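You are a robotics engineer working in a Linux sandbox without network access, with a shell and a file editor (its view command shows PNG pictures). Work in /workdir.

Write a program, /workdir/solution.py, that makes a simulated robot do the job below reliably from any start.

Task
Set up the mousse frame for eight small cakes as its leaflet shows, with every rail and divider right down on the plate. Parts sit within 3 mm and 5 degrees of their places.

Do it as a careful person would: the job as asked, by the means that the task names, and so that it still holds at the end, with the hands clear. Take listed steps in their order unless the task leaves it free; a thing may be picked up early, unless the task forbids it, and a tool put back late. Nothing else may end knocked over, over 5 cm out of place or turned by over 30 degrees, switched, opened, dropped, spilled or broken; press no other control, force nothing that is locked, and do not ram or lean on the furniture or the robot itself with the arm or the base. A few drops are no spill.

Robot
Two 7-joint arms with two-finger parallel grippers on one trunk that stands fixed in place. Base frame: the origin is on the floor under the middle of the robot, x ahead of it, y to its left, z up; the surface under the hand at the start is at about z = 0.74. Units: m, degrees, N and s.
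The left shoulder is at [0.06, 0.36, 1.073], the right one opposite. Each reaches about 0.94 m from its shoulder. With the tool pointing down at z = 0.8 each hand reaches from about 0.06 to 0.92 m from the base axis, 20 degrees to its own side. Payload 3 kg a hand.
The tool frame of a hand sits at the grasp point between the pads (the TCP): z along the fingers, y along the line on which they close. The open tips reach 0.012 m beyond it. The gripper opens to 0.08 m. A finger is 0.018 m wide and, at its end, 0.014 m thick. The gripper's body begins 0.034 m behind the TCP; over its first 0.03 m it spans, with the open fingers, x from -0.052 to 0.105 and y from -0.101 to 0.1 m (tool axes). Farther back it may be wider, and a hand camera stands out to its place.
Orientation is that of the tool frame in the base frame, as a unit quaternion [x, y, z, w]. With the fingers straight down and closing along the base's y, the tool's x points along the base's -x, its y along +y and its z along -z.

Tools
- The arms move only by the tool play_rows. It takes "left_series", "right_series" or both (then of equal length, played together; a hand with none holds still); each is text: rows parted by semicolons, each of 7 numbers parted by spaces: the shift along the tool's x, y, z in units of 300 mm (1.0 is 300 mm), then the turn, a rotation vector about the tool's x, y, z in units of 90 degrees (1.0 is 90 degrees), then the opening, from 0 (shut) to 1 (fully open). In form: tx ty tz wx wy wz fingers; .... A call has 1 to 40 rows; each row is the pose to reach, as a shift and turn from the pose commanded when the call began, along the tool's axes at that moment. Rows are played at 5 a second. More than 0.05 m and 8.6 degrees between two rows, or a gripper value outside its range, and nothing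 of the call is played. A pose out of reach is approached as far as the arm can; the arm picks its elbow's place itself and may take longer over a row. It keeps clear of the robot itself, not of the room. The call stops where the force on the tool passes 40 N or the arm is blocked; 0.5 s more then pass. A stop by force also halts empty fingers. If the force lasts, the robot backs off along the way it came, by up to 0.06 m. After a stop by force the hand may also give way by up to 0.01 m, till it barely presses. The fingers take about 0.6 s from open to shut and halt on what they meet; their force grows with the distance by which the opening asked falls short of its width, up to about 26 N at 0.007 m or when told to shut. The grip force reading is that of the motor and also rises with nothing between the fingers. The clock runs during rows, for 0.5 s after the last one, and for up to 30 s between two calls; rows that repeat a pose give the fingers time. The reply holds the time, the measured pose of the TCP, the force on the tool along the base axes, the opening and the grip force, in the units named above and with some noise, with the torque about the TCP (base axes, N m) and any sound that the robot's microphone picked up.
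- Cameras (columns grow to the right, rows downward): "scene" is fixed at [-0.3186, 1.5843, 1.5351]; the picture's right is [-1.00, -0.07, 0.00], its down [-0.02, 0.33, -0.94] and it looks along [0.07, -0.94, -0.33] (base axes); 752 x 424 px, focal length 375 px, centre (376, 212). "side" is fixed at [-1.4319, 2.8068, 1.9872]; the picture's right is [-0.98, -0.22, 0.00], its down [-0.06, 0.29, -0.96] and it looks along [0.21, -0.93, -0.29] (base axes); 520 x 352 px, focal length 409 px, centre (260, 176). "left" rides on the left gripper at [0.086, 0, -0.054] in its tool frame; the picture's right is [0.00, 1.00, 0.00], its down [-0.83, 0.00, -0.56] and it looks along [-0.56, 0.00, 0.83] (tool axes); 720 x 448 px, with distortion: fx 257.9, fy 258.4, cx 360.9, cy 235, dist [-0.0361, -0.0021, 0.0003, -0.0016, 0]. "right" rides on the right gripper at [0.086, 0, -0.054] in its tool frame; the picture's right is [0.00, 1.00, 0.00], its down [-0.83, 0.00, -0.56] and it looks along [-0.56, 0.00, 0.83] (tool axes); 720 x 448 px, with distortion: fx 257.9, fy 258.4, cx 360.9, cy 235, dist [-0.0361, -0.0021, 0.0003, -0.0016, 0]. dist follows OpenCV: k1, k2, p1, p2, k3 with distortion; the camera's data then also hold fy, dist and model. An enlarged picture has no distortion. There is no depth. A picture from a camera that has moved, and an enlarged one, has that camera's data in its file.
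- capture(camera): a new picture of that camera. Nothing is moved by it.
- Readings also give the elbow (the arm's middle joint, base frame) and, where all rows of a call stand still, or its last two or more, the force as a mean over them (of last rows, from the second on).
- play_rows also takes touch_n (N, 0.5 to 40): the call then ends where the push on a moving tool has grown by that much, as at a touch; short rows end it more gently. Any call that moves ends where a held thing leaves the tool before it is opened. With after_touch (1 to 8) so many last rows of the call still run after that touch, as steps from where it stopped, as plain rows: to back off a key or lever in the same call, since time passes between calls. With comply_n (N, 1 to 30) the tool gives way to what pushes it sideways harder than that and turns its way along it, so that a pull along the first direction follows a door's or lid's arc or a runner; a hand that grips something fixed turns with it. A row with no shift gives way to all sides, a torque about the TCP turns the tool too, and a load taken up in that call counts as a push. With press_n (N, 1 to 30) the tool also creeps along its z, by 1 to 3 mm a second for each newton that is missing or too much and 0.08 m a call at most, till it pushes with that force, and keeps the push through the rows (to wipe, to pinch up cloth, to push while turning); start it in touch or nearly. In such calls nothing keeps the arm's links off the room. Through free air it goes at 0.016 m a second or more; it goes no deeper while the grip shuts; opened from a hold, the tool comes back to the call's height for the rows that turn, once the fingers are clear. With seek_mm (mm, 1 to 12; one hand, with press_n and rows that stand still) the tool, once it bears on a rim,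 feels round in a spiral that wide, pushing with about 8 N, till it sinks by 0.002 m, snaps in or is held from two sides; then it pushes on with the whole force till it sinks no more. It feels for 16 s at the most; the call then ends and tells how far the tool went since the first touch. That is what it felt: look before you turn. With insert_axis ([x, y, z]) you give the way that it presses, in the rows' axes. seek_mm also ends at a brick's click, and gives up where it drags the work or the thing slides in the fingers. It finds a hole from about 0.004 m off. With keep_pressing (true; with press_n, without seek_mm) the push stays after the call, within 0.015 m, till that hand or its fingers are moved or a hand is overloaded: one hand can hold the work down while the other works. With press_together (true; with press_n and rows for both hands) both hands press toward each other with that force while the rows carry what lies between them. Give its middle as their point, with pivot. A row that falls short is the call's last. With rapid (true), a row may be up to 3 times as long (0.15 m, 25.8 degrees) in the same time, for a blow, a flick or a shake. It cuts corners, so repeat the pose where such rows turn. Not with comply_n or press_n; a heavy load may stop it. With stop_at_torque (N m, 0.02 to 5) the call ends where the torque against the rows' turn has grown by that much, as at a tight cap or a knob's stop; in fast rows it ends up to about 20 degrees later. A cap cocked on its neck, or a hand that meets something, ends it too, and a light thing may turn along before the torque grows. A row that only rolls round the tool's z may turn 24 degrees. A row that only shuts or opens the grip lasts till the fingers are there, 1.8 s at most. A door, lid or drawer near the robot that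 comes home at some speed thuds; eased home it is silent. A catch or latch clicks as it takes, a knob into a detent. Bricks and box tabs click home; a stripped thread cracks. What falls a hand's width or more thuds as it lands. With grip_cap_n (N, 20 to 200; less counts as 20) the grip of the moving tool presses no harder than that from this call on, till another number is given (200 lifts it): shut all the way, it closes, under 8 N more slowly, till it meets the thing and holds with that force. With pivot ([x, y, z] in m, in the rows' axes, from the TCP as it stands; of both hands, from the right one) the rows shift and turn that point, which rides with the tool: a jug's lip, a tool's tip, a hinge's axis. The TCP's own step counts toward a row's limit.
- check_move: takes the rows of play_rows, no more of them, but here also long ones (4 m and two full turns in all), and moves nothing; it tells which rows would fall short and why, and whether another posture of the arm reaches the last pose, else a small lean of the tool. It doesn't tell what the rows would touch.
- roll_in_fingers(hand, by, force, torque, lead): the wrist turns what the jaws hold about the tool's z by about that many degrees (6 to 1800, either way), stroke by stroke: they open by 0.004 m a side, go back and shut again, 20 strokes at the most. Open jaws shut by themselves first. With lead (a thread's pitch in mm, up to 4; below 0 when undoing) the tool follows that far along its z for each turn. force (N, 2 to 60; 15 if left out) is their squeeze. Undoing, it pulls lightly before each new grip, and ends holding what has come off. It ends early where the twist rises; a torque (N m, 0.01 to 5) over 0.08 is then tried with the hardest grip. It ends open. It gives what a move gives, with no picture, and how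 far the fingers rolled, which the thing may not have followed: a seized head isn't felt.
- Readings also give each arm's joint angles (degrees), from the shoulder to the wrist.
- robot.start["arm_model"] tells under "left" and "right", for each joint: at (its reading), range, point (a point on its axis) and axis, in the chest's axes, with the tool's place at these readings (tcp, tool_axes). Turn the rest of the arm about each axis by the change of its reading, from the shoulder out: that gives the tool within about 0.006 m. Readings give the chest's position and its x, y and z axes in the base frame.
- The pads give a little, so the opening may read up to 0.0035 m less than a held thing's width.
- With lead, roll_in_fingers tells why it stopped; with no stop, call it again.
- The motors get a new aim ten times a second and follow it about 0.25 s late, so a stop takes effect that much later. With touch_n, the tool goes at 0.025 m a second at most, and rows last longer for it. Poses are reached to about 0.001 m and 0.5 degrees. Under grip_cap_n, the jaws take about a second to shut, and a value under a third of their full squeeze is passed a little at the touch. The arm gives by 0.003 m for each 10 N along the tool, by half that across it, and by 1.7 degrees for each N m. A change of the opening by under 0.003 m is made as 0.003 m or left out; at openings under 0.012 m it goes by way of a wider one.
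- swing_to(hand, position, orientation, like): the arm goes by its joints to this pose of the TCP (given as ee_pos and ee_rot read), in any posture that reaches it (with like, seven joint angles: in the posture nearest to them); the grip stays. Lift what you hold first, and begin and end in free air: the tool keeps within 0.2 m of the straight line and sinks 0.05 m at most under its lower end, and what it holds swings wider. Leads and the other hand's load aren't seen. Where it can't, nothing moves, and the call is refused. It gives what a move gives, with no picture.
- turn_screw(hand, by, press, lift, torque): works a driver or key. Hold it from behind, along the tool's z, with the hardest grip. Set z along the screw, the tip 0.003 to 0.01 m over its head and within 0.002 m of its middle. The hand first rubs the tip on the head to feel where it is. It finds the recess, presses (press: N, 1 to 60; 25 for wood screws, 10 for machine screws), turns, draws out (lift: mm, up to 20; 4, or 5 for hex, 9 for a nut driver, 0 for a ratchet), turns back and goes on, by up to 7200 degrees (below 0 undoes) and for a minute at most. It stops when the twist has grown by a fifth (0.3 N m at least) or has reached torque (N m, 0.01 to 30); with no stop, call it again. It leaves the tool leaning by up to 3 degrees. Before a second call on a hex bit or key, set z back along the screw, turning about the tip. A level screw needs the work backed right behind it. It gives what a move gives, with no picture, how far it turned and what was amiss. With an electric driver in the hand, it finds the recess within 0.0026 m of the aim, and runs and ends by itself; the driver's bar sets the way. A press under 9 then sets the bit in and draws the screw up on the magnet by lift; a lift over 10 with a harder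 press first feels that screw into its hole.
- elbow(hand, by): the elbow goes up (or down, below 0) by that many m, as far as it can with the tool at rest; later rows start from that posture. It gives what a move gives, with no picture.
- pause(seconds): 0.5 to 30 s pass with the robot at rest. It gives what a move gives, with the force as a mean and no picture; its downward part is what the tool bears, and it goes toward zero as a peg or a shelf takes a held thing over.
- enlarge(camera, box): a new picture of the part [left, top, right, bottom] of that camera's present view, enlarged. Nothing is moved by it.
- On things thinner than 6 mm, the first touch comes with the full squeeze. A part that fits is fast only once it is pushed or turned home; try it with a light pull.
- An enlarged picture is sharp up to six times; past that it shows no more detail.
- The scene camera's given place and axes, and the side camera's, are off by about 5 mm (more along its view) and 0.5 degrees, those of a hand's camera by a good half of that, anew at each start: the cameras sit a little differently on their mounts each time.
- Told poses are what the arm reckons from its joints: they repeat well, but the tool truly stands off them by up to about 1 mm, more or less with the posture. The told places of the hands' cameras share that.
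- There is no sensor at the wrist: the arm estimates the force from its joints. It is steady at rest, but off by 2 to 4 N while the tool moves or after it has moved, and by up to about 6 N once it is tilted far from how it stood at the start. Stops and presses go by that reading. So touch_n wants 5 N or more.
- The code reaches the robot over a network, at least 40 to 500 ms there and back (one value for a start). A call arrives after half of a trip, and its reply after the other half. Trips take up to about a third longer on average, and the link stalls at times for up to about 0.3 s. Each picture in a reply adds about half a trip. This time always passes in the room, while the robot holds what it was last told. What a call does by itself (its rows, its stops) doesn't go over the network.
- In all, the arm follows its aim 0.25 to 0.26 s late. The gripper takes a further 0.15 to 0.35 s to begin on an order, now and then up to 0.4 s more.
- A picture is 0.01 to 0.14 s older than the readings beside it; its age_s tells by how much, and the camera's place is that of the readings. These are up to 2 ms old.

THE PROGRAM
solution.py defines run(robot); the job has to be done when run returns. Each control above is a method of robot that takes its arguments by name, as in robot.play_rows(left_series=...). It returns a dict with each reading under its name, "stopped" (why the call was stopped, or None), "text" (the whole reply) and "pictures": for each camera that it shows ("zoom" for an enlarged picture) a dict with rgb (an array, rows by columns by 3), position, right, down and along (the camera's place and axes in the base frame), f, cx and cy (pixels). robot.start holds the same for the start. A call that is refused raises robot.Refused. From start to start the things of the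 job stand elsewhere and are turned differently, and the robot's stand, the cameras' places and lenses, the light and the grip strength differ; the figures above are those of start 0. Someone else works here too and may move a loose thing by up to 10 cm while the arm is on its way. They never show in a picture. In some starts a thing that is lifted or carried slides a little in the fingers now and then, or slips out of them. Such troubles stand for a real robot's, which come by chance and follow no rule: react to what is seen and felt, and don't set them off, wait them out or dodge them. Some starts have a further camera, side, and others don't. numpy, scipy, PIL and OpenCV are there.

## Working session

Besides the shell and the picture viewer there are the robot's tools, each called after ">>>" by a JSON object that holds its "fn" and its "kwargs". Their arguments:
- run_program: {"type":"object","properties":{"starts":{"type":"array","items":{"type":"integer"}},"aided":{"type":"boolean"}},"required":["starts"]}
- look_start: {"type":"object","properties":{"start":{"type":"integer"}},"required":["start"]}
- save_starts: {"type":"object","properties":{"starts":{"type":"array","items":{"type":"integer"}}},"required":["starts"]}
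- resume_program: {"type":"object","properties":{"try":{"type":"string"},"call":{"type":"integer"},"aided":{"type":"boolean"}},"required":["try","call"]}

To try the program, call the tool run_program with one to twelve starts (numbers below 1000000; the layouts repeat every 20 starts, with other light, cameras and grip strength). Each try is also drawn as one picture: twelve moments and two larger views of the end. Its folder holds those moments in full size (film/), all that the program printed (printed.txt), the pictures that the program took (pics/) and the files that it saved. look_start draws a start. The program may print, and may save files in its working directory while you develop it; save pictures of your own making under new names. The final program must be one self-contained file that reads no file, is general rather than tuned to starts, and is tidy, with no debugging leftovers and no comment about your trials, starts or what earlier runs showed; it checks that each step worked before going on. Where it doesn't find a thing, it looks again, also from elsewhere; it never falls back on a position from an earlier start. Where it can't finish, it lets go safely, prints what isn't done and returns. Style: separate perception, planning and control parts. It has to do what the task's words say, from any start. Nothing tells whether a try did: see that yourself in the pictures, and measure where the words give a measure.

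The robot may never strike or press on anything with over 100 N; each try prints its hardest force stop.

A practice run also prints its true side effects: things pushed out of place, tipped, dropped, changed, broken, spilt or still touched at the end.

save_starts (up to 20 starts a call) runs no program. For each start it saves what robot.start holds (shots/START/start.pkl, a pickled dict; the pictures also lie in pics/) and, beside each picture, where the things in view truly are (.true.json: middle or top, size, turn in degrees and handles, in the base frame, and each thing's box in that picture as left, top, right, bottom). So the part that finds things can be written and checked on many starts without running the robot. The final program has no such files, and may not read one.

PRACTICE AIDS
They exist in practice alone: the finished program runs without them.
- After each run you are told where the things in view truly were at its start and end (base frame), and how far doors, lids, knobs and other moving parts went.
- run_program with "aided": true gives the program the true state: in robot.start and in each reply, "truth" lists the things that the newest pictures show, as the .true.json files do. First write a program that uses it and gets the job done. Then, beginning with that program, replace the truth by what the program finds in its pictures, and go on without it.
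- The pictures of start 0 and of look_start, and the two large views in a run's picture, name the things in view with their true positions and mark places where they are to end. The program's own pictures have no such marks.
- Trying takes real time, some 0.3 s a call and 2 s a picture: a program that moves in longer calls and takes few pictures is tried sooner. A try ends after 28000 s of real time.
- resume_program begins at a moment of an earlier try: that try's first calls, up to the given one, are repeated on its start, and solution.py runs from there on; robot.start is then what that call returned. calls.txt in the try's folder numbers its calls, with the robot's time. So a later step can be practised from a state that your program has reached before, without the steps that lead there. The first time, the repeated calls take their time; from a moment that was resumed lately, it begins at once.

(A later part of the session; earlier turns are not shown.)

```bash
cd /workdir/dev; ls; cat build.sh; wc -l src/*.py; cat inject.py | head -50
```

```text
a.png
b.png
base.py
bench
bn.py
build.sh
c.png
cal.pkl
cal0.npy
cmd.py
e1.py
ed.py
fe_v1
fe_v2
fe_v3
fe_v4
geo.py
hook.py
inject.py
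inject_belief.py
inject_channel.py
inject_drop.py
inject_flip.py
inject_lift.py
inject_table.py
lay.py
logs.py
m0.png
m1.py
m12.png
m16.png
m2.py
m3.py
m4.png
m8.png
mk1.log
mk2.log
mkbench.py
mkcal.py
mont.py
nn.sh
notes.sh
o0.txt
o1.txt
o2.txt
old
posture.py
rec.py
rp.py
sheet.py
sm.sh
sol.py
sol_old.py
src
stops.py
t1.py
t10.py
t11.py
t12.py
t13.py
t2.py
t20.py
t21.py
t22.py
t23.py
t24.py
t25.py
t26.py
t27.py
t28.py
t3.py
t4.py
t5.py
t6.py
t7.py
t8.py
t9.py
tb.py
v1.py
v2.py
v3.py
v4.py
#!/bin/sh
# build.sh [dev]
cd /workdir/dev
cat src/*.py > sol.py
if [ "$1" = dev ]; then cat sol.py hook.py inject.py > ../solution.py; elif [ "$1" = final ]; then cp sol.py ../solution.py; fi
  155 src/1_geometry.py
  170 src/2_models.py
  434 src/3_perception.py
  209 src/4_scene.py
  367 src/5_planning.py
  319 src/6_control.py
  139 src/7_lookout.py
  211 src/8_job.py
 2004 total


# ---- induced drops during the lift and early in the carry, development only
_rng=None; _dropped=collections.Counter()
def rng():
    global _rng
    if _rng is None: _rng=np.random.default_rng(int(abs(REC.start['left_ee_pos'][0]*1e4+REC.start['pictures']['left']['rgb'].mean()*1000)))
    return _rng
def drop(s,part,poses,k,what):
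    arm=part.holder; _dropped[part]+=1
    if k: s.check_grip(arm,arm.play(poses[:k]))
    arm.opening=arm.gap+0.008
    arm.play((poses[k:]+[poses[-1]]*3)[:3]); arm.set_fingers(arm.opening+0.003); arm.move(shift(z=0.03)@arm.aim); arm.set_fingers(0)
    note('  %d INDUCED %s %d/%d'%(REC.n,what,k,len(poses)))
    s.check_grip(arm)
_lift=Hands.lift
def lift(s,part):
    arm=part.holder; rise=s.scene.table+FRAME_TOP+CARRY_GAP-lowest(part.boxes)
    if rise>0.02 and rng().random()<(0.55,0.25,0)[min(2,_dropped[part])]:
        way=turn(z=rng().uniform(0,7))[:3,0]*rng().uniform(0,0.025)
        top=shift(z=rise)@arm.aim
        poses=sweep(arm.aim,[top,shift(*way)@top],arm.sign,0.012)
        drop(s,part,poses,int(rng().uniform(0.3,1)*len(poses)),'LIFT')
    _lift(s,part)
Hands.lift=lift
_carry=Hands.carry
def carry(s,part,place,entry):
    arm=part.holder
    if _dropped[part]<1 and norm(place[:2,3]-s.scene.plate.pose[:2,3])<0.11 and rng().random()<0.7:
        up=shift(z=s.scene.table+FRAME_TOP+CARRY_GAP+20*MM-place[2,3])
        tool=min([up@place@turn(z=h)@inv(part.local) for h in (0,np.pi)],key=lambda t:strain(t,arm.sign))
        if not arm.shortfall(tool):
            other=s.other(arm)
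            if norm(other.pose[:2,3]-tool[:2,3])<0.25: s.park(other)
            poses=sweep(arm.aim,[tool],arm.sign,0.02)
            drop(s,part,poses,int(rng().uniform(0,1)**2*len(poses)),'CARRY')
    return _carry(s,part,place,entry)
Hands.carry=carry
```

```bash
cd /workdir/dev; : > inject.py; ./build.sh final; cmp sol.py ../solution.py && echo same; cat src/1_geometry.py src/2_models.py
```

```text
same
"""Sets up the mousse frame: three rails and five dividers, in the leaflet's order.

The sections are geometry, models of the things, perception, planning, control
and the job itself. Lengths are in metres, angles in radians, and poses are
4 x 4 matrices in the base frame unless a name says otherwise.
"""
import collections
import contextlib
import copy
import itertools

import cv2
import numpy as np
from scipy.optimize import least_squares
from scipy.spatial import cKDTree
from scipy.spatial.transform import Rotation

MM = 0.001
DEG = np.pi / 180
inv = np.linalg.inv
norm = np.linalg.norm


# ----------------------------------------------------------------------------
# Geometry
# ----------------------------------------------------------------------------

def first(count, items):
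    return list(itertools.islice(items, count))


def pose_of(step):
    """Poses from steps (..., 6): a shift and a rotation vector."""
    step = np.array(step, float)
    pose = np.zeros(step.shape[:-1] + (4, 4))
    turns = Rotation.from_rotvec(step[..., 3:].reshape(-1, 3)).as_matrix()
    pose[..., :3, :3] = turns.reshape(step.shape[:-1] + (3, 3))
    pose[..., :3, 3] = step[..., :3]
    pose[..., 3, 3] = 1
    return pose


def step_of(pose):
    return np.r_[pose[:3, 3], Rotation.from_matrix(pose[:3, :3]).as_rotvec()]


def shift(x=0.0, y=0.0, z=0.0):
    return pose_of([x, y, z, 0, 0, 0])


def turn(x=0.0, y=0.0, z=0.0):
    return pose_of([0, 0, 0, x, y, z])


def spread_of(*mm_and_degrees):
    return np.array(mm_and_degrees) * [MM, MM, MM, DEG, DEG, DEG]


def carried(pose, points):
    return points @ pose[:3, :3].T + pose[:3, 3]


def unit(vectors):
    return vectors / np.maximum(norm(vectors, axis=-1, keepdims=True), 1e-12)


def yaw_of(pose):
    return np.arctan2(pose[1, 0], pose[0, 0])


def levelled(pose):
    return pose_of([*pose[:3, 3], 0, 0, yaw_of(pose)])


def same_way(pose, other):
    """Of a pose and its twin turned end for end, the one that points as the other does."""
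    return pose if pose[:3, 0] @ other[:3, 0] >= 0 else pose @ turn(z=np.pi)


def alike(pose, other, distance=6 * MM, angle=6 * DEG):
    """Whether two poses of a thing that looks the same from both ends nearly agree."""
    relative = inv(other) @ pose
    return (norm(relative[:3, 3]) < distance
            and min(abs(relative[0, 0]), relative[2, 2]) > np.cos(angle))


def in_line(edge, other):
    """Whether both ends of an edge, given by its start and run, lie on the line of another."""
    ends = edge[0] - other[0] + np.outer([0, 1], edge[1])
    return norm(np.cross(ends, unit(other[1])), axis=1).max() < 5 * MM


def distinct(items, keep, same=alike):
    """The first few items, leaving out near repeats."""
    kept = []
    for item in items:
        if len(kept) < keep and not any(same(item, other) for other in kept):
            kept.append(item)
    return kept


def wrapped(angle):
    return (angle + np.pi) % (2 * np.pi) - np.pi


def box(x, y, z):
    """The map from the cube [-1, 1]^3 to a box with these ranges in mm."""
    ranges = np.array([x, y, z]) * MM
    return shift(*ranges.mean(1)) @ np.diag([*np.ptp(ranges, axis=1) / 2, 1])


def hidden(points, eye, boxes):
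    """Tells for each point whether a box stands between it and the eye."""
    half = norm(boxes[:, :3, :3], axis=1)
    to_cube = inv(boxes)[:, :3] * (half / (half - 0.4 * MM))[:, :, None]
    start = (to_cube @ np.append(eye, 1))[:, :, None]
    ray = to_cube[:, :, :3] @ (points - eye).T
    ray[np.abs(ray) < 1e-9] = 1e-9
    low, high = (-1 - start) / ray, (1 - start) / ray
    enters = np.minimum(low, high).max(1)
    leaves = np.maximum(low, high).min(1)
    return ((enters < leaves) & (enters < 1) & (enters > 0)).any(0)


def bounds(boxes):
    return boxes[:, :3, 3], np.abs(boxes[:, :3, :3]).sum(2)


def clearance(these, those, enough=0.05):
    """The least gap between two sets of boxes, below zero where they overlap."""
    (middles, halves), (other_middles, other_halves) = bounds(these), bounds(those)
    rough = np.abs(middles[:, None] - other_middles) - halves[:, None] - other_halves
    i, j = np.nonzero(rough.max(2) < enough)
    if not len(i):
        return enough
    sides = np.concatenate([these[i, :3, :3], those[j, :3, :3]], 2)
    axes = unit(sides.swapaxes(1, 2))
    crossed = np.cross(axes[:, :3, None], axes[:, None, 3:]).reshape(-1, 9, 3)
    axes = np.concatenate([axes, unit(crossed)], 1)
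    apart = np.abs(axes @ (these[i] - those[j])[:, :3, 3:])[..., 0]
    gaps = apart - np.abs(axes @ sides).sum(2)
    gaps[norm(axes, axis=2) < 0.5] = -np.inf
    return min(enough, gaps.max(1).min())


def extent(boxes):
    """The least and the greatest x, y and z that some boxes reach."""
    middles, halves = bounds(boxes)
    return (middles - halves).min(0), (middles + halves).max(0)


def lowest(boxes):
    return extent(boxes)[0][2]


# ----------------------------------------------------------------------------
# Models of the things and of the hand (figures in mm)
# ----------------------------------------------------------------------------

EDGE, LINE, PLAIN, TEAL, RED = range(5)
X, Y, Z = np.eye(3)


class Shape:
    """Boxes that a thing fills, and sample points that tell how it looks.

    A sample is a row: place, direction of its edge, the outward normals of the
    two faces there, cue and weight. A line is a long edge by which a search may
    begin: its direction, its offset to the side, its height and half its length.
    """

    def __init__(self):
        self.samples = np.zeros((0, 14))
        self.boxes = np.zeros((0, 4, 4))
        self.lines = []

    points = property(lambda self: self.samples[:, :3])
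    cues = property(lambda self: self.samples[:, 12].astype(int))

    def add_box(self, x, y, z):
        self.boxes = np.concatenate([self.boxes, [box(x, y, z)]])

    def add_edge(self, a, b, normal, other_normal, cue=EDGE, spacing=5.0):
        a, b = np.array(a, float), np.array(b, float)
        count = max(1, round(norm(b - a) / spacing))
        rows = [[*(a + (b - a) * (i + 0.5) / count) * MM, *unit(b - a),
                 *normal, *other_normal, cue, 1] for i in range(count)]
        self.samples = np.concatenate([self.samples, rows])

    def add_patch(self, xs, ys, zs, normal, cue):
        rows = [[*np.array(point) * MM, *X, *normal, *normal, cue, 1]
                for point in itertools.product(xs, ys, zs)]
        self.samples = np.concatenate([self.samples, rows])

    def add_prism(self, outline, across, axis, depths, spacings, foot=True):
        """Edges of an anticlockwise outline (across, z), drawn out along an axis."""
        corners = np.array([u * across + v * Z for u, v in outline], float)
        sides = np.roll(corners, -1, 0) - corners
        normals = unit(np.cross(sides, np.cross(across, Z)))
        for i, (corner, side, normal) in enumerate(zip(corners, sides, normals)):
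            if foot or i > 1:
                self.add_edge(corner + depths[0] * axis, corner + depths[1] * axis,
                              normal, normals[i - 1], spacing=spacings[1])
            if foot or i > 0:
                for depth, face in zip(depths, (-axis, axis)):
                    start = corner + depth * axis
                    self.add_edge(start, start + side, normal, face, spacing=spacings[0])

    def add_shape(self, shape, pose):
        samples = shape.samples.copy()
        samples[:, :12] = (samples[:, :12].reshape(-1, 3) @ pose[:3, :3].T).reshape(-1, 12)
        samples[:, :3] += pose[:3, 3]
        self.samples = np.concatenate([self.samples, samples])
        self.boxes = np.concatenate([self.boxes, pose @ shape.boxes])

    def add_comb(self, across, axis, depths, half, heights, slots, root, spacings=(5, 5),
                 foot=True):
        """A wall with chamfered slots that reach from its top down to the root."""
        low, top = heights
        outline = [(-half, low), (half, low), (half, top)]
        for u in sorted(slots, reverse=True):
            outline += [(u + 4.5, top), (u + 2.5, top - 3), (u + 2.5, root),
                        (u - 2.5, root), (u - 2.5, top - 3), (u - 4.5, top)]
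        self.add_prism(outline + [(-half, top)], across, axis, depths, spacings, foot)
        walls = [-half, *(u + side for u in sorted(slots) for side in (-2.5, 2.5)), half]
        blocks = [(span, (root, top)) for span in zip(walls[::2], walls[1::2])]
        for span, height in blocks + [((-half, half), (low, root))] * (root > low):
            self.add_box(*((span, depths) if across[0] else (depths, span)), height)


class Kind:
    """A rail or a divider: x along it, y through it, z up as it stands in the frame."""

    def __init__(self, name, half, notches, notches_up, cue, rack_half, comb, places):
        self.name, self.half, self.cue = name, half * MM, cue
        self.notches = np.array(notches) * MM
        blade = Shape()
        blade.add_comb(X, Y, (-2, 2), half, (-20, 20), notches, -0.5, (5, 2))
        walls = sorted([-half, half, *notches])
        middles = [a + (b - a) * k for a, b in zip(walls, walls[1:]) if b - a > 20
                   for k in ((0.3, 0.5, 0.7) if b - a > 30 else (0.5,))]
        for side in (-1, 1):
            blade.add_patch(middles, [2 * side], [-11, 0, 11], side * Y, cue)
        if cue == TEAL:
            blade.add_patch(np.linspace(4 - half, half - 4, 12), [0], [-20], -Z, cue)
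        self.shape = Shape()
        self.shape.add_shape(blade, turn(x=0 if notches_up else np.pi))
        self.rack = make_rack(rack_half, comb, places)
        self.rack.lines += [(0, y, 46, half) for y in places]
        self.in_rack = [shift(0, y * MM, 26 * MM) for y in places]


def make_rack(half, comb, places):
    """A drying rack: x along its parts, origin on the table under its middle."""
    rack = Shape()
    rack.add_prism([(-half, 0), (half, 0), (half, 6), (-half, 6)], Y, X,
                   (-comb[1], comb[1]), (8, 8), foot=False)
    rack.add_box((-comb[1], comb[1]), (-half, half), (0, 6))
    for depths in (comb, (-comb[1], -comb[0])):
        rack.add_comb(Y, X, depths, half, (6, 18), places, 6, foot=False)
        rack.lines += [(np.pi / 2, depth, 18, half) for depth in depths]
    return rack


def make_plate():
    """The plate: x along the rails, origin on the table under its middle."""
    plate = Shape()
    plate.add_prism([(-76, 0), (76, 0), (76, 9), (-76, 9)], Y, X, (-132, 132), (12, 12),
                    foot=False)
    plate.add_box((-132, 132), (-76, 76), (0, 9))
    for side in (-1, 1):
        plate.add_comb(Y, X, sorted((106 * side, 121 * side)), 70, (9, 29),
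                       (-52, 0, 52), 9, foot=False)
        stop = sorted((121 * side, 129 * side))
        plate.add_box(stop, (-70, 70), (9, 29))
        plate.lines += [(0, 70 * side, 9.7, 102), (np.pi / 2, 102 * side, 9.7, 70),
                        (np.pi / 2, 121 * side, 29, 70)]
        plate.add_edge((129 * side, -70, 29), (129 * side, 70, 29), Z, side * X)
    outlines = [(0, 0, 102, 70, EDGE)]
    outlines += [(x, y, 15.68, 17.68, LINE) for x in (-72, -24, 24, 72) for y in (-26, 26)]
    for x, y, dx, dy, cue in outlines:
        for side in (-1, 1):
            plate.add_edge((x + side * dx, y - dy + 2, 9.7), (x + side * dx, y + dy - 2, 9.7),
                           Z, Z, cue, spacing=7)
            plate.add_edge((x - dx + 2, y + side * dy, 9.7), (x + dx - 2, y + side * dy, 9.7),
                           Z, Z, cue, spacing=7)
    plate.samples[plate.cues == LINE, 13] = 5
    plate.add_patch(np.linspace(-96, 96, 9), (-63, -34, -18, 18, 34, 63), [9.7], Z, RED)
    return plate


def make_leaflet():
    """A leaflet that leans back on its stand: origin under its lower edge, x behind it."""
    sheet, leaflet = Shape(), Shape()
    sheet.add_box((0, 4), (-212, 212), (0, 299))
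    for height in (4, 12):
        sheet.add_edge((0, -210, height), (0, 210, height), -X, -X, spacing=8)
    for y in (-210, -101.5, 0, 101.5, 210):
        sheet.add_edge((0, y, 14), (0, y, 150), -X, -X, spacing=8)
    sheet.add_patch([0], np.linspace(-180, 180, 16), [24], -X, PLAIN)
    leaflet.add_shape(sheet, turn(y=27 * DEG))
    leaflet.add_box((70, 195), (-212, 212), (0, 120))
    leaflet.lines = [(side * np.pi / 2, 0, 3, 210) for side in (-1, 1)]
    return leaflet


def hand_boxes(opening):
    """Fingers, body, camera and wrist of a hand in its tool frame."""
    gap = opening / MM / 2
    fingers = [box(x, sorted(side * (gap + np.array(y))), z) for side in (-1, 1)
               for x, y, z in (((-9, 9), (0, 14), (-9, 12)), ((-10, 10), (6, 21), (-20, -9)),
                               ((-11, 11), (12, 27), (-34, -20)))]
    return np.array(fingers + [
        box((-24, 24), (-101, 101), (-112, -34)), box((-52, -24), (-17, 17), (-82, -44)),
        box((66, 110), (-15, 15), (-84, -48)), box((24, 70), (-6, 6), (-100, -64)),
        box((-46, 46), (-46, 46), (-260, -112))])


RAIL = Kind("rail", 120, (-96, -48, 0, 48, 96), True, PLAIN, 54, (66, 78), (-36, 0, 36))
DIVIDER = Kind("divider", 68, (-52, 0, 52), False, TEAL, 90, (28, 40), (-72, -36, 0, 36, 72))
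PLATE = make_plate()
LEAFLET = make_leaflet()
PRINT = turn(y=27 * DEG) @ box((-2, 6), (-220, 220), (-8, 307))
```

```bash
cd /workdir/dev; cat src/3_perception.py
```

```text
# ----------------------------------------------------------------------------
# Perception: pictures, and fitting shapes to them
# ----------------------------------------------------------------------------

BINS = 8
BLURS = (5.0, 2.2, 1.0)
CHANCE = 0.35
ARM_ERROR = spread_of(0.6, 0.6, 0.6, 0.1, 0.1, 0.1)


def ramp(values, low, high):
    return np.clip((values - low) / (high - low), 0, 1)


def camera_pose(picture):
    pose = shift(*picture["position"])
    axes = np.stack([picture["right"], picture["down"], picture["along"]], 1)
    pose[:3, :3] = Rotation.from_matrix(axes).as_matrix()
    return pose


class Camera:
    """A hand's camera: its place on the tool as told, and the correction to that."""

    def __init__(self, picture, tool):
        self.mount = inv(tool) @ camera_pose(picture)
        self.correction = np.eye(4)


class View:
    """An undistorted picture with maps of its edges and colours."""

    def __init__(self, picture, camera, hands):
        self.camera = camera
        self.told = camera_pose(picture)
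        self.anchor = np.eye(4)
        self.tool = self.told @ inv(camera.mount)
        self.hands = hands
        self.lens = np.array([[picture["f"], 0, picture["cx"]],
                              [0, picture.get("fy", picture["f"]), picture["cy"]], [0, 0, 1]])
        rgb = np.asarray(picture["rgb"], np.float32)
        self.size = np.array(rgb.shape[1::-1])
        grid = cv2.initUndistortRectifyMap(
            self.lens, np.array(picture.get("dist", np.zeros(5)), float), None, self.lens,
            tuple(map(int, self.size)), cv2.CV_32FC1)
        self.rgb = cv2.remap(rgb, *grid, cv2.INTER_CUBIC, borderMode=cv2.BORDER_REPLICATE)
        self.smooth = cv2.GaussianBlur(self.rgb.clip(0, 255), (0, 0), 0.7)
        self._find_edges()
        self._maps = {}

    @property
    def pose(self):
        return self.anchor @ self.told @ self.camera.correction

    def _find_edges(self):
        """Thin colour edges, each with its direction and how distinct it is."""
        level = cv2.GaussianBlur(self.smooth.mean(2), (0, 0), 6)[..., None] + 20
        gx, gy = (cv2.Scharr(self.smooth, -1, *order, scale=1 / 32) / level
                  for order in ((1, 0), (0, 1)))
        xx, xy, yy = (gx * gx).mean(2), (gx * gy).mean(2), (gy * gy).mean(2)
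        strength = np.sqrt((xx + yy + np.hypot(xx - yy, 2 * xy)) / 2)
        across = np.arctan2(2 * xy, xx - yy) / 2
        grain = np.percentile(strength, 35)
        self.faint, self.clear = 0.004 + 1.5 * grain, 0.022 + 2.5 * grain
        u, v = np.meshgrid(*(np.arange(n, dtype=np.float32) for n in self.size))
        crest = strength > self.faint
        for side in (-1, 1):
            crest &= strength >= cv2.remap(strength, u + side * np.cos(across),
                                           v + side * np.sin(across), cv2.INTER_LINEAR)
        self.edge_pixels = np.argwhere(crest)[:, ::-1]
        self.edge_angles = across[crest] + np.pi / 2
        self.edge_weights = ramp(strength[crest], self.faint, self.clear)

    def maps(self, level):
        """Evidence from 0 to 255: edges by direction, then plain, teal and red."""
        if level not in self._maps:
            blur = BLURS[level]
            layers = []
            u, v = self.edge_pixels.T
            for angle in np.arange(BINS) * np.pi / BINS:
                off = np.abs(wrapped(2 * (self.edge_angles - angle))) / 2
                layer = np.zeros(self.size[::-1], np.float32)
                layer[v, u] = self.edge_weights * ramp(off, 28 * DEG, 14 * DEG)
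                layers.append(cv2.GaussianBlur(layer, (0, 0), blur) * blur * 2.5)
            layer[v, u] = self.edge_weights
            plain = 1 - cv2.GaussianBlur(layer, (0, 0), 2.0) * 8
            red, green, blue = cv2.split(cv2.GaussianBlur(self.smooth, (0, 0), blur / 2) + 4)
            teal = ramp(np.sqrt(green * blue) / red, 1.05, 1.4)
            layers += [0.6 * plain * (1 - teal), teal, ramp(red / green, 1.55, 1.85)]
            stack = (np.clip(layers, 0, 1) * 255).astype(np.uint8)
            stack[:, [0, -1]] = stack[:, :, [0, -1]] = 255 * CHANCE
            self._maps[level] = stack
        return self._maps[level]

    def pixels(self, in_camera):
        scaled = in_camera @ self.lens.T
        return scaled[..., :2] / np.maximum(scaled[..., 2:], 1e-3)

    def project(self, points):
        return self.pixels(carried(inv(self.pose), points))

    def lift(self, pixels, height):
        """The points at a height that these pixels show."""
        pose = self.pose
        rays = np.insert(pixels, 2, 1, axis=-1) @ (pose[:3, :3] @ inv(self.lens)).T
        reach = (height - pose[2, 3]) / np.minimum(rays[..., 2], -0.2)
        return pose[:3, 3] + rays * reach[..., None]

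    def visible(self, shape, pose, boxes=()):
        """The samples of a shape that are in the picture and not covered."""
        points = carried(pose, shape.points)
        pixels = self.project(points)
        inside = ((pixels > 6) & (pixels < self.size - 7)).all(1)
        eye = self.pose[:3, 3]
        samples = shape.samples[inside & facing(shape.samples, carried(inv(pose), eye))]
        covers = np.array([*self.hands, *(pose @ shape.boxes), *boxes])
        return samples[~hidden(carried(pose, samples[:, :3]), eye, covers)]

    def without(self, things, boxes):
        """This view with the edges of known things, each a shape and its pose, faded out."""
        rest = copy.copy(self)
        rest.edge_weights, rest._maps = self.edge_weights.copy(), {}
        starts, ends = [], []
        for shape, pose in things:
            samples = self.visible(shape, pose, boxes)
            samples = samples[samples[:, 12] < PLAIN]
            dots = [self.project(carried(pose, samples[:, :3] + along * samples[:, 3:6]))
                    for along in np.arange(-5, 7) * MM]
            starts += dots[:-1]
            ends += dots[1:]
        starts, run = np.concatenate(starts), np.concatenate(ends) - np.concatenate(starts)

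        def keys(pixels, angles):
            return np.c_[pixels, 2.5 * np.cos(2 * angles), 2.5 * np.sin(2 * angles)]

        known = cKDTree(keys(starts, np.arctan2(run[:, 1], run[:, 0])))
        distance, _ = known.query(keys(self.edge_pixels, self.edge_angles),
                                  distance_upper_bound=2.2)
        rest.edge_weights[np.isfinite(distance)] *= CHANCE
        return rest

    def without_print(self, sheets, table):
        """This view with all edges faded out where it shows some printed sheets (boxes)."""
        rest = copy.copy(self)
        on_sheet = hidden(self.lift(self.edge_pixels, table), self.pose[:3, 3], sheets)
        rest.edge_weights, rest._maps = self.edge_weights * np.where(on_sheet, CHANCE, 1), {}
        return rest

    def evidence(self, samples, poses, level):
        """How well each sample agrees with the picture (0 to 1) at each of the poses."""
        matrix = (self.lens @ (inv(self.pose) @ poses)[:, :3]).astype(np.float32)
        samples = samples.astype(np.float32)
        at = matrix[:, :, :3] @ samples[:, :3].T + matrix[:, :, 3:]
        along = matrix[:, :, :3] @ samples[:, 3:6].T
        u, v = (at[:, axis] / np.maximum(at[:, 2], 1e-3) for axis in (0, 1))
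        angle = np.arctan2(along[:, 1] - v * along[:, 2], along[:, 0] - u * along[:, 2])
        cues = samples[:, 12].astype(int)
        layer = np.where(cues < PLAIN, np.rint(angle * BINS / np.pi).astype(int) % BINS,
                         BINS + cues - PLAIN)
        u = (u + 0.5).clip(0, self.size[0] - 1).astype(int)
        v = (v + 0.5).clip(0, self.size[1] - 1).astype(int)
        return self.maps(level)[layer, v, u] * np.float32(1 / 255)

    def segments(self, count=250):
        """The longest straight edges, bridged over notches, as pairs of pixels."""
        found = [np.zeros((0, 4))]
        for angle in np.arange(BINS) * np.pi / BINS:
            alike_in_angle = np.abs(wrapped(2 * (self.edge_angles - angle))) < 40 * DEG
            u, v = self.edge_pixels[alike_in_angle & (self.edge_weights > 0.45)].T
            mask = np.zeros(self.size[::-1], np.uint8)
            mask[v, u] = 255
            lines = cv2.HoughLinesP(mask, 1, 0.5 * DEG, 18, minLineLength=28, maxLineGap=16)
            if lines is not None:
                found.append(lines[:, 0])
        ends = np.concatenate(found).reshape(-1, 2, 2)
        return ends[np.argsort(-norm(ends[:, 1] - ends[:, 0], axis=1))[:count]]

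    def match(self, samples, camera_from_body, reach):
        """Looks across each edge sample for the nearest edge or line in the picture.

        Gives the pixels found, the directions searched and a weight for each.
        """
        pixels = self.pixels(carried(camera_from_body, samples[:, :3]))
        ahead = self.pixels(carried(camera_from_body, samples[:, :3] + samples[:, 3:6] * MM))
        along = unit(ahead - pixels)
        across = along[:, ::-1] * [1, -1]
        offsets = np.arange(-reach - 2, reach + 2.01, 0.5)
        spots = pixels[:, None] + offsets[:, None] * across[:, None]
        light = sum(cv2.remap(self.smooth, (spots + k * along[:, None]).astype(np.float32), None,
                              cv2.INTER_CUBIC, borderMode=cv2.BORDER_REPLICATE)
                    for k in (-1.2, 0, 1.2)) / 3
        light /= light.mean((1, 2), keepdims=True) + 20
        edge = np.sqrt(((light[:, 4:-2] - light[:, 2:-4]) ** 2).mean(2))
        line = (2 * light[:, 3:-3] - light[:, 6:] - light[:, :-6])[:, :, 1:].mean(2) / 2
        signal = np.where(samples[:, 12:13] == LINE, line, edge)
        before, middle, after = signal[:, :-2], signal[:, 1:-1], signal[:, 2:]
        offsets = offsets[4:-4]
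        merit = ((middle >= before) & (middle > after)) * np.exp(-(offsets / reach) ** 2 * 1.5)
        merit *= ramp(middle, self.faint, 2 * self.clear)
        best = np.arange(len(samples)), merit.argmax(1)
        bend = np.maximum(2 * middle[best] - before[best] - after[best], 1e-6)
        offset = offsets[best[1]] + (0.25 * (after[best] - before[best]) / bend).clip(-0.25, 0.25)
        weight = ramp(middle[best], self.faint, self.clear) * (merit[best] > 0) * samples[:, 13]
        return pixels + offset[:, None] * across, across, weight


def facing(samples, eyes):
    """Which samples lie on a side that is turned to the eye (in the shape's frame)."""
    rays = unit(eyes[..., None, :] - samples[:, :3])
    slant = np.maximum((rays * samples[:, 6:9]).sum(-1), (rays * samples[:, 9:12]).sum(-1))
    return slant > np.where(samples[:, 12] < PLAIN, 0.1, 0.3)


def support(views, shape, pose, boxes=()):
    """The mean evidence for a shape at a pose, and the number of samples in view."""
    evidence = np.concatenate([view.evidence(view.visible(shape, pose, boxes), pose[None], 2)[0]
                               for view in views])
    return (float(evidence.mean()) if len(evidence) else 0.0), len(evidence)


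def surplus(views, shape, pose, boxes):
    """How much more evidence there is for a shape at a pose than chance would give."""
    mean, count = support(views, shape, pose, boxes)
    return (mean - CHANCE) * count


def screen(views, shape, poses, keep, level=1, points=120):
    """The best of many rough poses, judged by a few samples."""
    samples = shape.samples[np.random.default_rng(0).permutation(len(shape.samples))[:points]]
    scores = np.zeros(len(poses))
    for done in range(0, len(poses), 2000):
        some = poses[done:done + 2000]
        for view in views:
            eyes = (inv(some) @ view.pose[:, 3])[:, :3].astype(np.float32)
            gain = view.evidence(samples, some, level) - CHANCE
            scores[done:done + 2000] += (gain * facing(samples.astype(np.float32), eyes)).sum(1)
    return distinct(poses[np.argsort(-scores)[:30 * keep]], keep)


def climb(views, shape, pose, spread, boxes=(), levels=(1, 1, 2), crowd=60):
    """A random search round a pose that narrows step by step. Gives score and pose."""
    random = np.random.default_rng(1)
    for stage, level in enumerate(levels):
        seen = [view.visible(shape, pose, boxes) for view in views]
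        for scale in 0.4 ** (stage + np.arange(3) / 3):
            steps = random.normal(size=(crowd, 6)) * spread * scale
            steps *= random.random((crowd, 6)) < 0.6
            steps[0] = 0
            poses = pose @ pose_of(steps)
            scores = sum((view.evidence(samples, poses, level) - CHANCE).sum(1)
                         for view, samples in zip(views, seen))
            pose = poses[scores.argmax()]
    return surplus(views, shape, pose, boxes), pose


def adjust(sightings, place, spread, reaches=(3, 2, 1.5)):
    """Least squares on the edges of several sightings, each a view and its samples.

    place(x) gives the pose of the thing in each view's camera; x is expected
    within spread of zero. Gives x and its covariance.
    """
    sightings = [(view, samples[samples[:, 12] < PLAIN]) for view, samples in sightings]
    used = [i for i, (_, samples) in enumerate(sightings) if len(samples)]
    x, normal = np.zeros(len(spread)), np.eye(len(spread))

    def pixels(x):
        poses = place(x * spread)
        return np.concatenate([sightings[i][0].pixels(carried(poses[i], sightings[i][1][:, :3]))
                               for i in used])

    for reach in reaches if used else ():
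        poses = place(x * spread)
        matches = [sightings[i][0].match(sightings[i][1], poses[i], reach) for i in used]
        found, across, weight = (np.concatenate(column) for column in zip(*matches))
        start = pixels(x)
        miss = ((found - start) * across).sum(1)
        slopes = np.stack([((pixels(x + 0.01 * axis) - start) * across).sum(1) / 0.01
                           for axis in np.eye(len(x))], 1)
        step = np.zeros(len(x))
        for tolerance in reach * np.array([0.6, 0.4, 0.3, 0.3]):
            trust = weight / (1 + ((miss - slopes @ step) / tolerance) ** 2)
            normal = slopes.T @ (slopes * trust[:, None]) + np.eye(len(x))
            step = np.linalg.solve(normal, slopes.T @ (trust * miss) - x)
        x = x + step
    return x * spread, inv(normal) * np.outer(spread, spread)


def refine(views, shape, pose, spread, boxes=(), reaches=(3, 2, 1.5)):
    """The pose near a given one that fits the pictures' edges best."""
    sightings = [(view, view.visible(shape, pose, boxes)) for view in views]
    starts = [inv(view.pose) @ pose for view in views]
    step, _ = adjust(sightings, lambda x: starts @ pose_of(x), spread, reaches)
    return pose @ pose_of(step)


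def laid_along(views, shape, table):
    """Poses on the table that put one of a shape's lines on an edge in a picture."""
    steps = []
    for view in views:
        segments = view.segments()
        for direction, offset, height, half in shape.lines:
            for a, b in view.lift(segments, table + height * MM):
                slack = half * MM - norm(b - a) / 2
                if -0.1 < slack / (half * MM) < 0.8:
                    along = unit(b - a)
                    yaw = np.arctan2(along[1], along[0]) - direction
                    middle = (a + b) / 2 - offset * MM * np.array([-along[1], along[0], 0])
                    steps += [[*(middle + slide * along)[:2], table, 0, 0, yaw]
                              for slide in np.linspace(-slack, slack, 2 + int(abs(slack) / 0.003))]
    return pose_of(np.reshape(steps, (-1, 6)))


def find_on_table(views, shape, table, boxes, last=None):
    """Searches whole pictures for a thing that stands flat on the table; best fits first."""
    rough = laid_along(views, shape, table)
    if last is not None:
        rough[rough[:, :3, 0] @ last[:3, 0] < 0, :2, :2] *= -1
    rough = screen(views, shape, rough, keep=8, points=200)
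    fits = [climb(views, shape, pose, spread_of(4, 4, 1.5, 0, 0, 2), boxes, crowd=30)
            for pose in rough + ([] if last is None else [last])]
    return [pose for _, pose in sorted(fits, key=lambda fit: -fit[0])]


def edges_in_space(views, table, centre, radius):
    """Straight edges near a place, raised to the heights where all views agree; best first."""
    line = Shape()
    line.add_edge((0, 0, 0), (1000, 0, 0), Z, Z, spacing=100)
    heights = table + np.arange(2, 85, 2.5) * MM
    found = []
    for view in views:
        others = [other for other in views if other is not view]
        for segment in view.segments():
            a, b = (view.lift(np.tile(end, (len(heights), 1)), heights) for end in segment)
            off_centre = norm((a[0] + b[0])[:2] / 2 - centre[:2]) / radius
            starts, runs = np.repeat(a, len(b), 0), (b[None] - a[:, None]).reshape(-1, 3)
            gentle = np.abs(runs[:, 2]) < 0.6 * norm(runs, axis=1)
            if off_centre > 1 or not gentle.any():
                continue
            poses = np.tile(np.eye(4), (gentle.sum(), 1, 1))
            poses[:, :3, 0], poses[:, :3, 3] = runs[gentle], starts[gentle]
            merit = np.prod([other.evidence(line.samples, poses, 1).mean(1) + 0.1
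                             for other in others], 0)
            merit = merit * (1 - 0.5 * np.abs(unit(runs[gentle])[:, 2])) / (1 + 2 * off_centre ** 2)
            run, start = poses[merit.argmax(), :3, ::3].T
            found.append((merit.max() * min(norm(run), 0.1), start, run))
    return [edge[1:] for edge in sorted(found, key=lambda edge: -edge[0])]


def laid_on_edges(views, kind, table, centre, radius):
    """Rough poses that put a long edge of a part on an edge near a place."""
    rolls = [turn(x=angle * DEG) @ shift(0, y * MM, z * MM)
             for angle in range(0, 360, 10) for y in (-2, 2) for z in (-20, 20)]
    rough = [np.zeros((0, 4, 4))]
    for start, run in distinct(edges_in_space(views, table, centre, radius), 40, in_line):
        along = pose_of([*(start + run / 2), 0, 0, np.arctan2(run[1], run[0])])
        along = along @ turn(y=-np.arcsin(unit(run)[2]))
        slack = max(0.0, kind.half - norm(run) / 2)
        rough += [along @ shift(x=slide) @ rolls for slide in (-0.7 * slack, 0, 0.7 * slack)]
    rough = np.concatenate(rough)
    rough = rough[rough[:, 2, 3] - 20 * MM * np.abs(rough[:, 2, 2]) > table - 4 * MM]
    slides = np.array([shift(x=slide) for slide in np.arange(-kind.half, kind.half, 2.5 * MM)])
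    return [screen(views, kind.shape, pose @ slides, keep=1, points=250)[0]
            for pose in screen(views, kind.shape, rough, keep=60)]


def find_loose(views, kind, rough, boxes, solids):
    """From rough poses, the likeliest ones of a part that may stand, lean or lie in any way."""
    shape, pitch = kind.shape, kind.notches[1] - kind.notches[0]

    def possible(pose, tolerance):
        return (clearance(pose @ shape.boxes, solids) > -tolerance
                and clearance(pose @ shape.boxes, boxes) < 12 * MM)

    def fitted(poses):
        fits = [climb(views, shape, pose, spread_of(3, 2.5, 2.5, 8, 2, 2), boxes) for pose in poses]
        return [fit for fit in fits if possible(fit[1], 3.5 * MM)]

    def best(fits, count):
        return distinct([pose for _, pose in sorted(fits, key=lambda fit: -fit[0])], count)

    rough = np.reshape([pose for pose in rough if possible(pose, 12 * MM)], (-1, 4, 4))
    rough = screen(views, shape, rough, keep=12, points=400)
    fits = fitted(rough)
    fits += fitted(pose @ change for pose in distinct(best(fits, 3) + rough[:2], 4)
                   for change in (turn(x=np.pi), shift(x=-pitch), shift(x=pitch)))
    for pose in best(fits, 4):
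        _, pose = climb(views, shape, pose, spread_of(2, 1.5, 1.5, 6, 1, 1), boxes)
        for _ in range(2):
            pose = refine(views, shape, pose, spread_of(2, 2, 2, 5, 2, 2), boxes)
        yield pose


def gain(views, shape, pose, known, boxes):
    """How much better the views are explained with a thing than by the known ones alone.

    It counts for the thing if it covers edges that were expected and aren't seen.
    """
    covers = np.concatenate([boxes, pose @ shape.boxes])
    own = surplus([view.without(known, covers) for view in views], shape, pose, boxes)
    excused = sum(surplus(views, *thing, covers) - surplus(views, *thing, boxes) for thing in known)
    return own + min(own, excused)


def find_in_plane(views, kind, pivot, expected, slides, drops, swings, boxes):
    """Finds a part that may have moved along the x and z of a frame and swung about its y."""
    steps = [[x * MM, 0, z * MM, 0, 0, 0] for x in slides for z in drops]
    shifted = pose_of(steps) @ inv(pivot) @ expected
    rough = np.concatenate([pivot @ turn(y=angle * DEG) @ shifted for angle in swings])
    rough = screen(views[-1:], kind.shape, rough, keep=8, level=0, points=300)
    fits = [climb(views, kind.shape, pose, spread_of(2, 1.2, 2, 1, 1.2, 0.4), boxes,
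                  levels=(0, 1, 1, 2)) for pose in [expected, *rough]]
    return max(fits, key=lambda fit: fit[0])[1]


def calibrate(views, plates):
    """Fits a camera's seat on its hand so that all its views agree on a level plate.

    plates holds the plate as each view showed it. Gives the plate's pose, and the
    worst disagreement in units of the arm's usual error.
    """
    camera, rough = views[0].camera, levelled(plates[0])
    seen = [inv(view.pose) @ same_way(plate, rough) for view, plate in zip(views, plates)]
    spread = np.r_[spread_of(3, 3, 3, 0.3, 0.3, 0.3), spread_of(30, 30, 10, 0.03, 0.03, 5)]

    def misses(x):
        correction, plate = pose_of((x * spread).reshape(2, 6))
        return np.concatenate([x] + [step_of(inv(rough @ plate) @ view.told @ correction @ pose)
                                     / ARM_ERROR for view, pose in zip(views, seen)])

    x = least_squares(misses, np.zeros(12)).x
    camera.correction, plate = pose_of((x * spread).reshape(2, 6))
    return levelled(rough @ plate), np.abs(misses(x)[12:]).max()
```

```bash
cd /workdir/dev; cat src/4_scene.py
```

```text
# ----------------------------------------------------------------------------
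# Perception: what stands where
# ----------------------------------------------------------------------------

SURE = 0.45
FRAME_TOP = 49 * MM


class Thing:
    """A shape whose pose rides on its holder: a rack, the plate, an arm or nothing."""

    def __init__(self, shape, pose, holder=None, kind=None):
        self.shape, self.holder, self.local, self.kind = shape, holder, pose, kind
        self.lost = False

    @property
    def pose(self):
        return self.local if self.holder is None else self.holder.pose @ self.local

    @property
    def boxes(self):
        return self.pose @ self.shape.boxes

    def put(self, holder, pose):
        self.holder, self.lost = holder, False
        self.local = pose if holder is None else inv(holder.pose) @ pose

    def lose(self):
        """Notes that the thing is loose, and only known to be somewhere near its pose."""
        self.holder, self.local, self.lost = None, self.pose, True


class Scene:
    """The things of the job, kept up to date from views."""

    def __init__(self):
        self.table = 0.74
        self.plate = Thing(PLATE, None)
        self.racks = {kind: Thing(kind.rack, None) for kind in (RAIL, DIVIDER)}
        self.parts = [Thing(kind.shape, pose, rack, kind)
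                      for kind, rack in self.racks.items() for pose in kind.in_rack]
        self.leaflets = []

    def held_by(self, holder):
        return [part for part in self.parts if part.holder is holder]

    def racked(self):
        return [part for rack in self.racks.values() for part in self.held_by(rack)]

    def stands(self):
        return [stand for stand in (self.plate, *self.racks.values()) if stand.pose is not None]

    def things(self):
        """All things whose place is known."""
        parts = [part for part in self.parts
                 if not part.lost and (part.holder is None or part.holder.pose is not None)]
        return self.stands() + parts + self.leaflets

    def work_area(self):
        """The corners of the area that is surely table, since known things stand round it."""
        low, high = extent(np.concatenate([stand.boxes for stand in self.stands()]))
        far = max([high[0], *(leaflet.pose[0, 3] for leaflet in self.leaflets)])
        return low[:2], np.array([far, high[1]])

    def boxes(self, but=()):
        """The boxes of all things; the first one is the table."""
        slab = shift(z=self.table) @ box((-500, 1500), (-1000, 1000), (-50, 0))
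        return np.concatenate([[slab]] + [thing.boxes for thing in self.things()
                                          if thing not in but])

    def find_stand(self, stand, views, tilt=0.15, least=120):
        """The pose of the plate or a rack, with the parts in it, or None if it isn't seen."""
        parts = self.held_by(stand)
        shape = copy.copy(stand.shape)
        for part in parts:
            if stand is not self.plate:
                slots = np.array(part.kind.in_rack)
                part.local = slots[np.abs(slots[:, 1, 3] - part.local[1, 3]).argmin()]
            shape.add_shape(part.shape, part.local)
        boxes = self.boxes(but=[stand, *parts])
        for pose in find_on_table(views, shape, self.table, boxes, stand.pose)[:1]:
            pose = refine(views, shape, levelled(pose), spread_of(3, 3, 2, tilt, tilt, 1), boxes)
            mean, count = support(views, shape, pose, boxes)
            unmoved = stand.pose is not None and alike(pose, stand.pose)
            needed = (SURE + 0.05 if stand is self.plate else SURE - 0.04) - 0.08 * unmoved
            if mean > needed and count > least:
                return pose
        return None

    def update_stand(self, stand, views):
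        pose = self.find_stand(stand, views)
        if pose is not None:
            stand.put(None, pose)
        return pose is not None

    def update_plate(self, views):
        """Takes the plate's pose from the first view that shows it and ties the others to that."""
        for i, view in enumerate(views):
            if self.update_stand(self.plate, [view]):
                self.table = self.plate.pose[2, 3]
                for later in views[i + 1:]:
                    self.tie(later)
                return True
        return False

    def tie(self, view):
        """Shifts a view by the arm's small error, so that it agrees on the plate."""
        pose = self.find_stand(self.plate, [view])
        if pose is not None and alike(pose, self.plate.pose, 8 * MM):
            view.anchor = self.plate.pose @ inv(pose) @ view.anchor

    def take_stock(self, views):
        """Brings up to date whatever a falling part may have pushed."""
        for stand in self.stands():
            pose = self.find_stand(stand, views, least=400)
            if pose is not None and alike(pose, stand.pose, 0.12, 40 * DEG):
                stand.put(None, pose)
                for part in self.held_by(stand) if stand is not self.plate else ():
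                    self.update_part(part, views, spread_of(1, 1, 0.3, 3, 0.2, 0.3))

    def update_leaflets(self, views):
        """Finds the leaflets, which are in the arms' way; a lone edge has no rising sides."""
        sides, boxes = copy.copy(LEAFLET), self.boxes()
        sides.samples = LEAFLET.samples[LEAFLET.samples[:, 5] > 0.5]
        fits = [([view], pose) for view in views
                for pose in find_on_table([view], LEAFLET, self.table, boxes)]
        for seen, pose in sorted(fits, key=lambda fit: -surplus(fit[0], sides, fit[1], boxes)):
            mean, count = support(seen, LEAFLET, pose, self.boxes())
            side_mean, side_count = support(seen, sides, pose, self.boxes())
            if (mean > SURE and count > 70 and side_mean > 0.25 and side_count > 10
                    and pose[:2, 0] @ pose[:2, 3] > 0
                    and clearance(pose @ LEAFLET.boxes, self.boxes()[1:]) > 0):
                self.leaflets.append(Thing(LEAFLET, pose))

    def accept(self, part, views, pose, spread):
        """Refines a part's pose and takes it over if the views bear it out."""
        boxes = self.boxes(but=[part])
        pose = refine(views, part.shape, pose, spread, boxes)
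        mean, count = support(views, part.shape, pose, boxes)
        if mean > SURE - 0.03 and count > 40:
            part.put(part.holder, pose)
            return True
        return False

    def update_part(self, part, views, spread):
        """Looks for a part close to where it is thought to be."""
        _, pose = climb(views, part.shape, part.pose, spread, self.boxes(but=[part]))
        return self.accept(part, views, pose, spread / 2)

    def is_there(self, part, views):
        boxes = self.boxes(but=[part])
        _, pose = climb(views, part.shape, part.pose, spread_of(1.5, 1.5, 1, 1, 0.3, 0.6), boxes)
        mean, count = support(views, part.shape, pose, boxes)
        return count < 40 or mean > CHANCE and alike(pose, part.pose, 5 * MM)

    def update_held(self, part, views):
        """Measures how a part sits in the fingers, where it may have slid or swung."""
        pose = find_in_plane(views, part.kind, part.holder.pose, part.pose, range(-9, 10, 3),
                             range(-6, 34, 3), range(-48, 49, 3), self.boxes(but=[part]))
        return self.accept(part, views, pose, spread_of(2, 1, 2, 0.3, 2, 0.3))

    def update_set(self, part, views, seat):
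        """Measures a part that was let down at its seat, where it may have stuck high."""
        pose = find_in_plane(views, part.kind, seat, seat, range(-6, 7, 3), range(0, 31, 3),
                             range(-14, 15, 2), self.boxes(but=[part]))
        return self.accept(part, views, pose, spread_of(2, 1, 2, 2, 2, 0.5))

    def update_loose(self, part, views, centre, radius):
        """Searches round a place for a part that got away, and rests it on what is under it."""
        boxes = self.boxes(but=[part, *self.leaflets])
        known = [(thing.shape, thing.pose) for thing in self.things()
                 if thing is not part and thing not in self.leaflets]
        sheets = np.reshape([leaflet.pose @ PRINT for leaflet in self.leaflets], (-1, 4, 4))
        views = [view.without_print(sheets, self.table) for view in views]
        rest = [view.without(known, boxes) for view in views]
        rough = [part.pose, *laid_on_edges(rest, part.kind, self.table, centre, radius)]
        fits = [(gain(views, part.shape, pose, known, boxes) - self.doubt(part, pose), pose)
                for pose in find_loose(rest, part.kind, rough, boxes, self.solids(but=[part]))]
        margin, pose = max(fits, key=lambda fit: fit[0], default=(0, None))
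        if margin <= 0:
            return False
        part.put(None, shift(z=max(0.0, self.table - lowest(pose @ part.shape.boxes))) @ pose)
        for other in self.racked():
            if clearance(other.boxes, part.boxes) < 2 * MM:
                self.update_leaning(other, views)
        return True

    def update_leaning(self, part, views):
        """Measures a part in its rack that another may have pushed over to one side."""
        foot, spread = part.pose @ shift(z=-20 * MM), spread_of(1, 0.6, 0.3, 1.5, 0.2, 0.3)
        fits = [climb(views, part.shape, levelled(foot) @ turn(x=lean * DEG) @ shift(z=20 * MM),
                      spread, self.boxes(but=[part])) for lean in (-6, 0, 6)]
        self.accept(part, views, max(fits, key=lambda fit: fit[0])[1], spread)

    def solids(self, but):
        """The boxes that no loose part can be in; parts in a rack give way at the top."""
        feet = [one for part in self.racked() for one in part.boxes if one[2, 3] < part.pose[2, 3]]
        sheets = [leaflet.pose @ shift(x=5 * MM) @ LEAFLET.boxes[0] for leaflet in self.leaflets]
        return np.array([*self.boxes(but=[*but, *self.racked(), *self.leaflets]), *feet, *sheets])

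    def doubt(self, part, pose):
        """The evidence needed for a pose: more if it is far off, or if the part couldn't rest."""
        boxes = pose @ part.shape.boxes
        square = np.abs(pose[2, 1:3]).max() > np.cos(6 * DEG)
        rests = (square and lowest(boxes) < self.table + 4 * MM
                 or clearance(boxes, self.boxes(but=[part])[1:]) < 6 * MM)
        return 60 + 30 * (norm((pose - part.pose)[:2, 3]) > 0.25) + 60 * (not rests)
```

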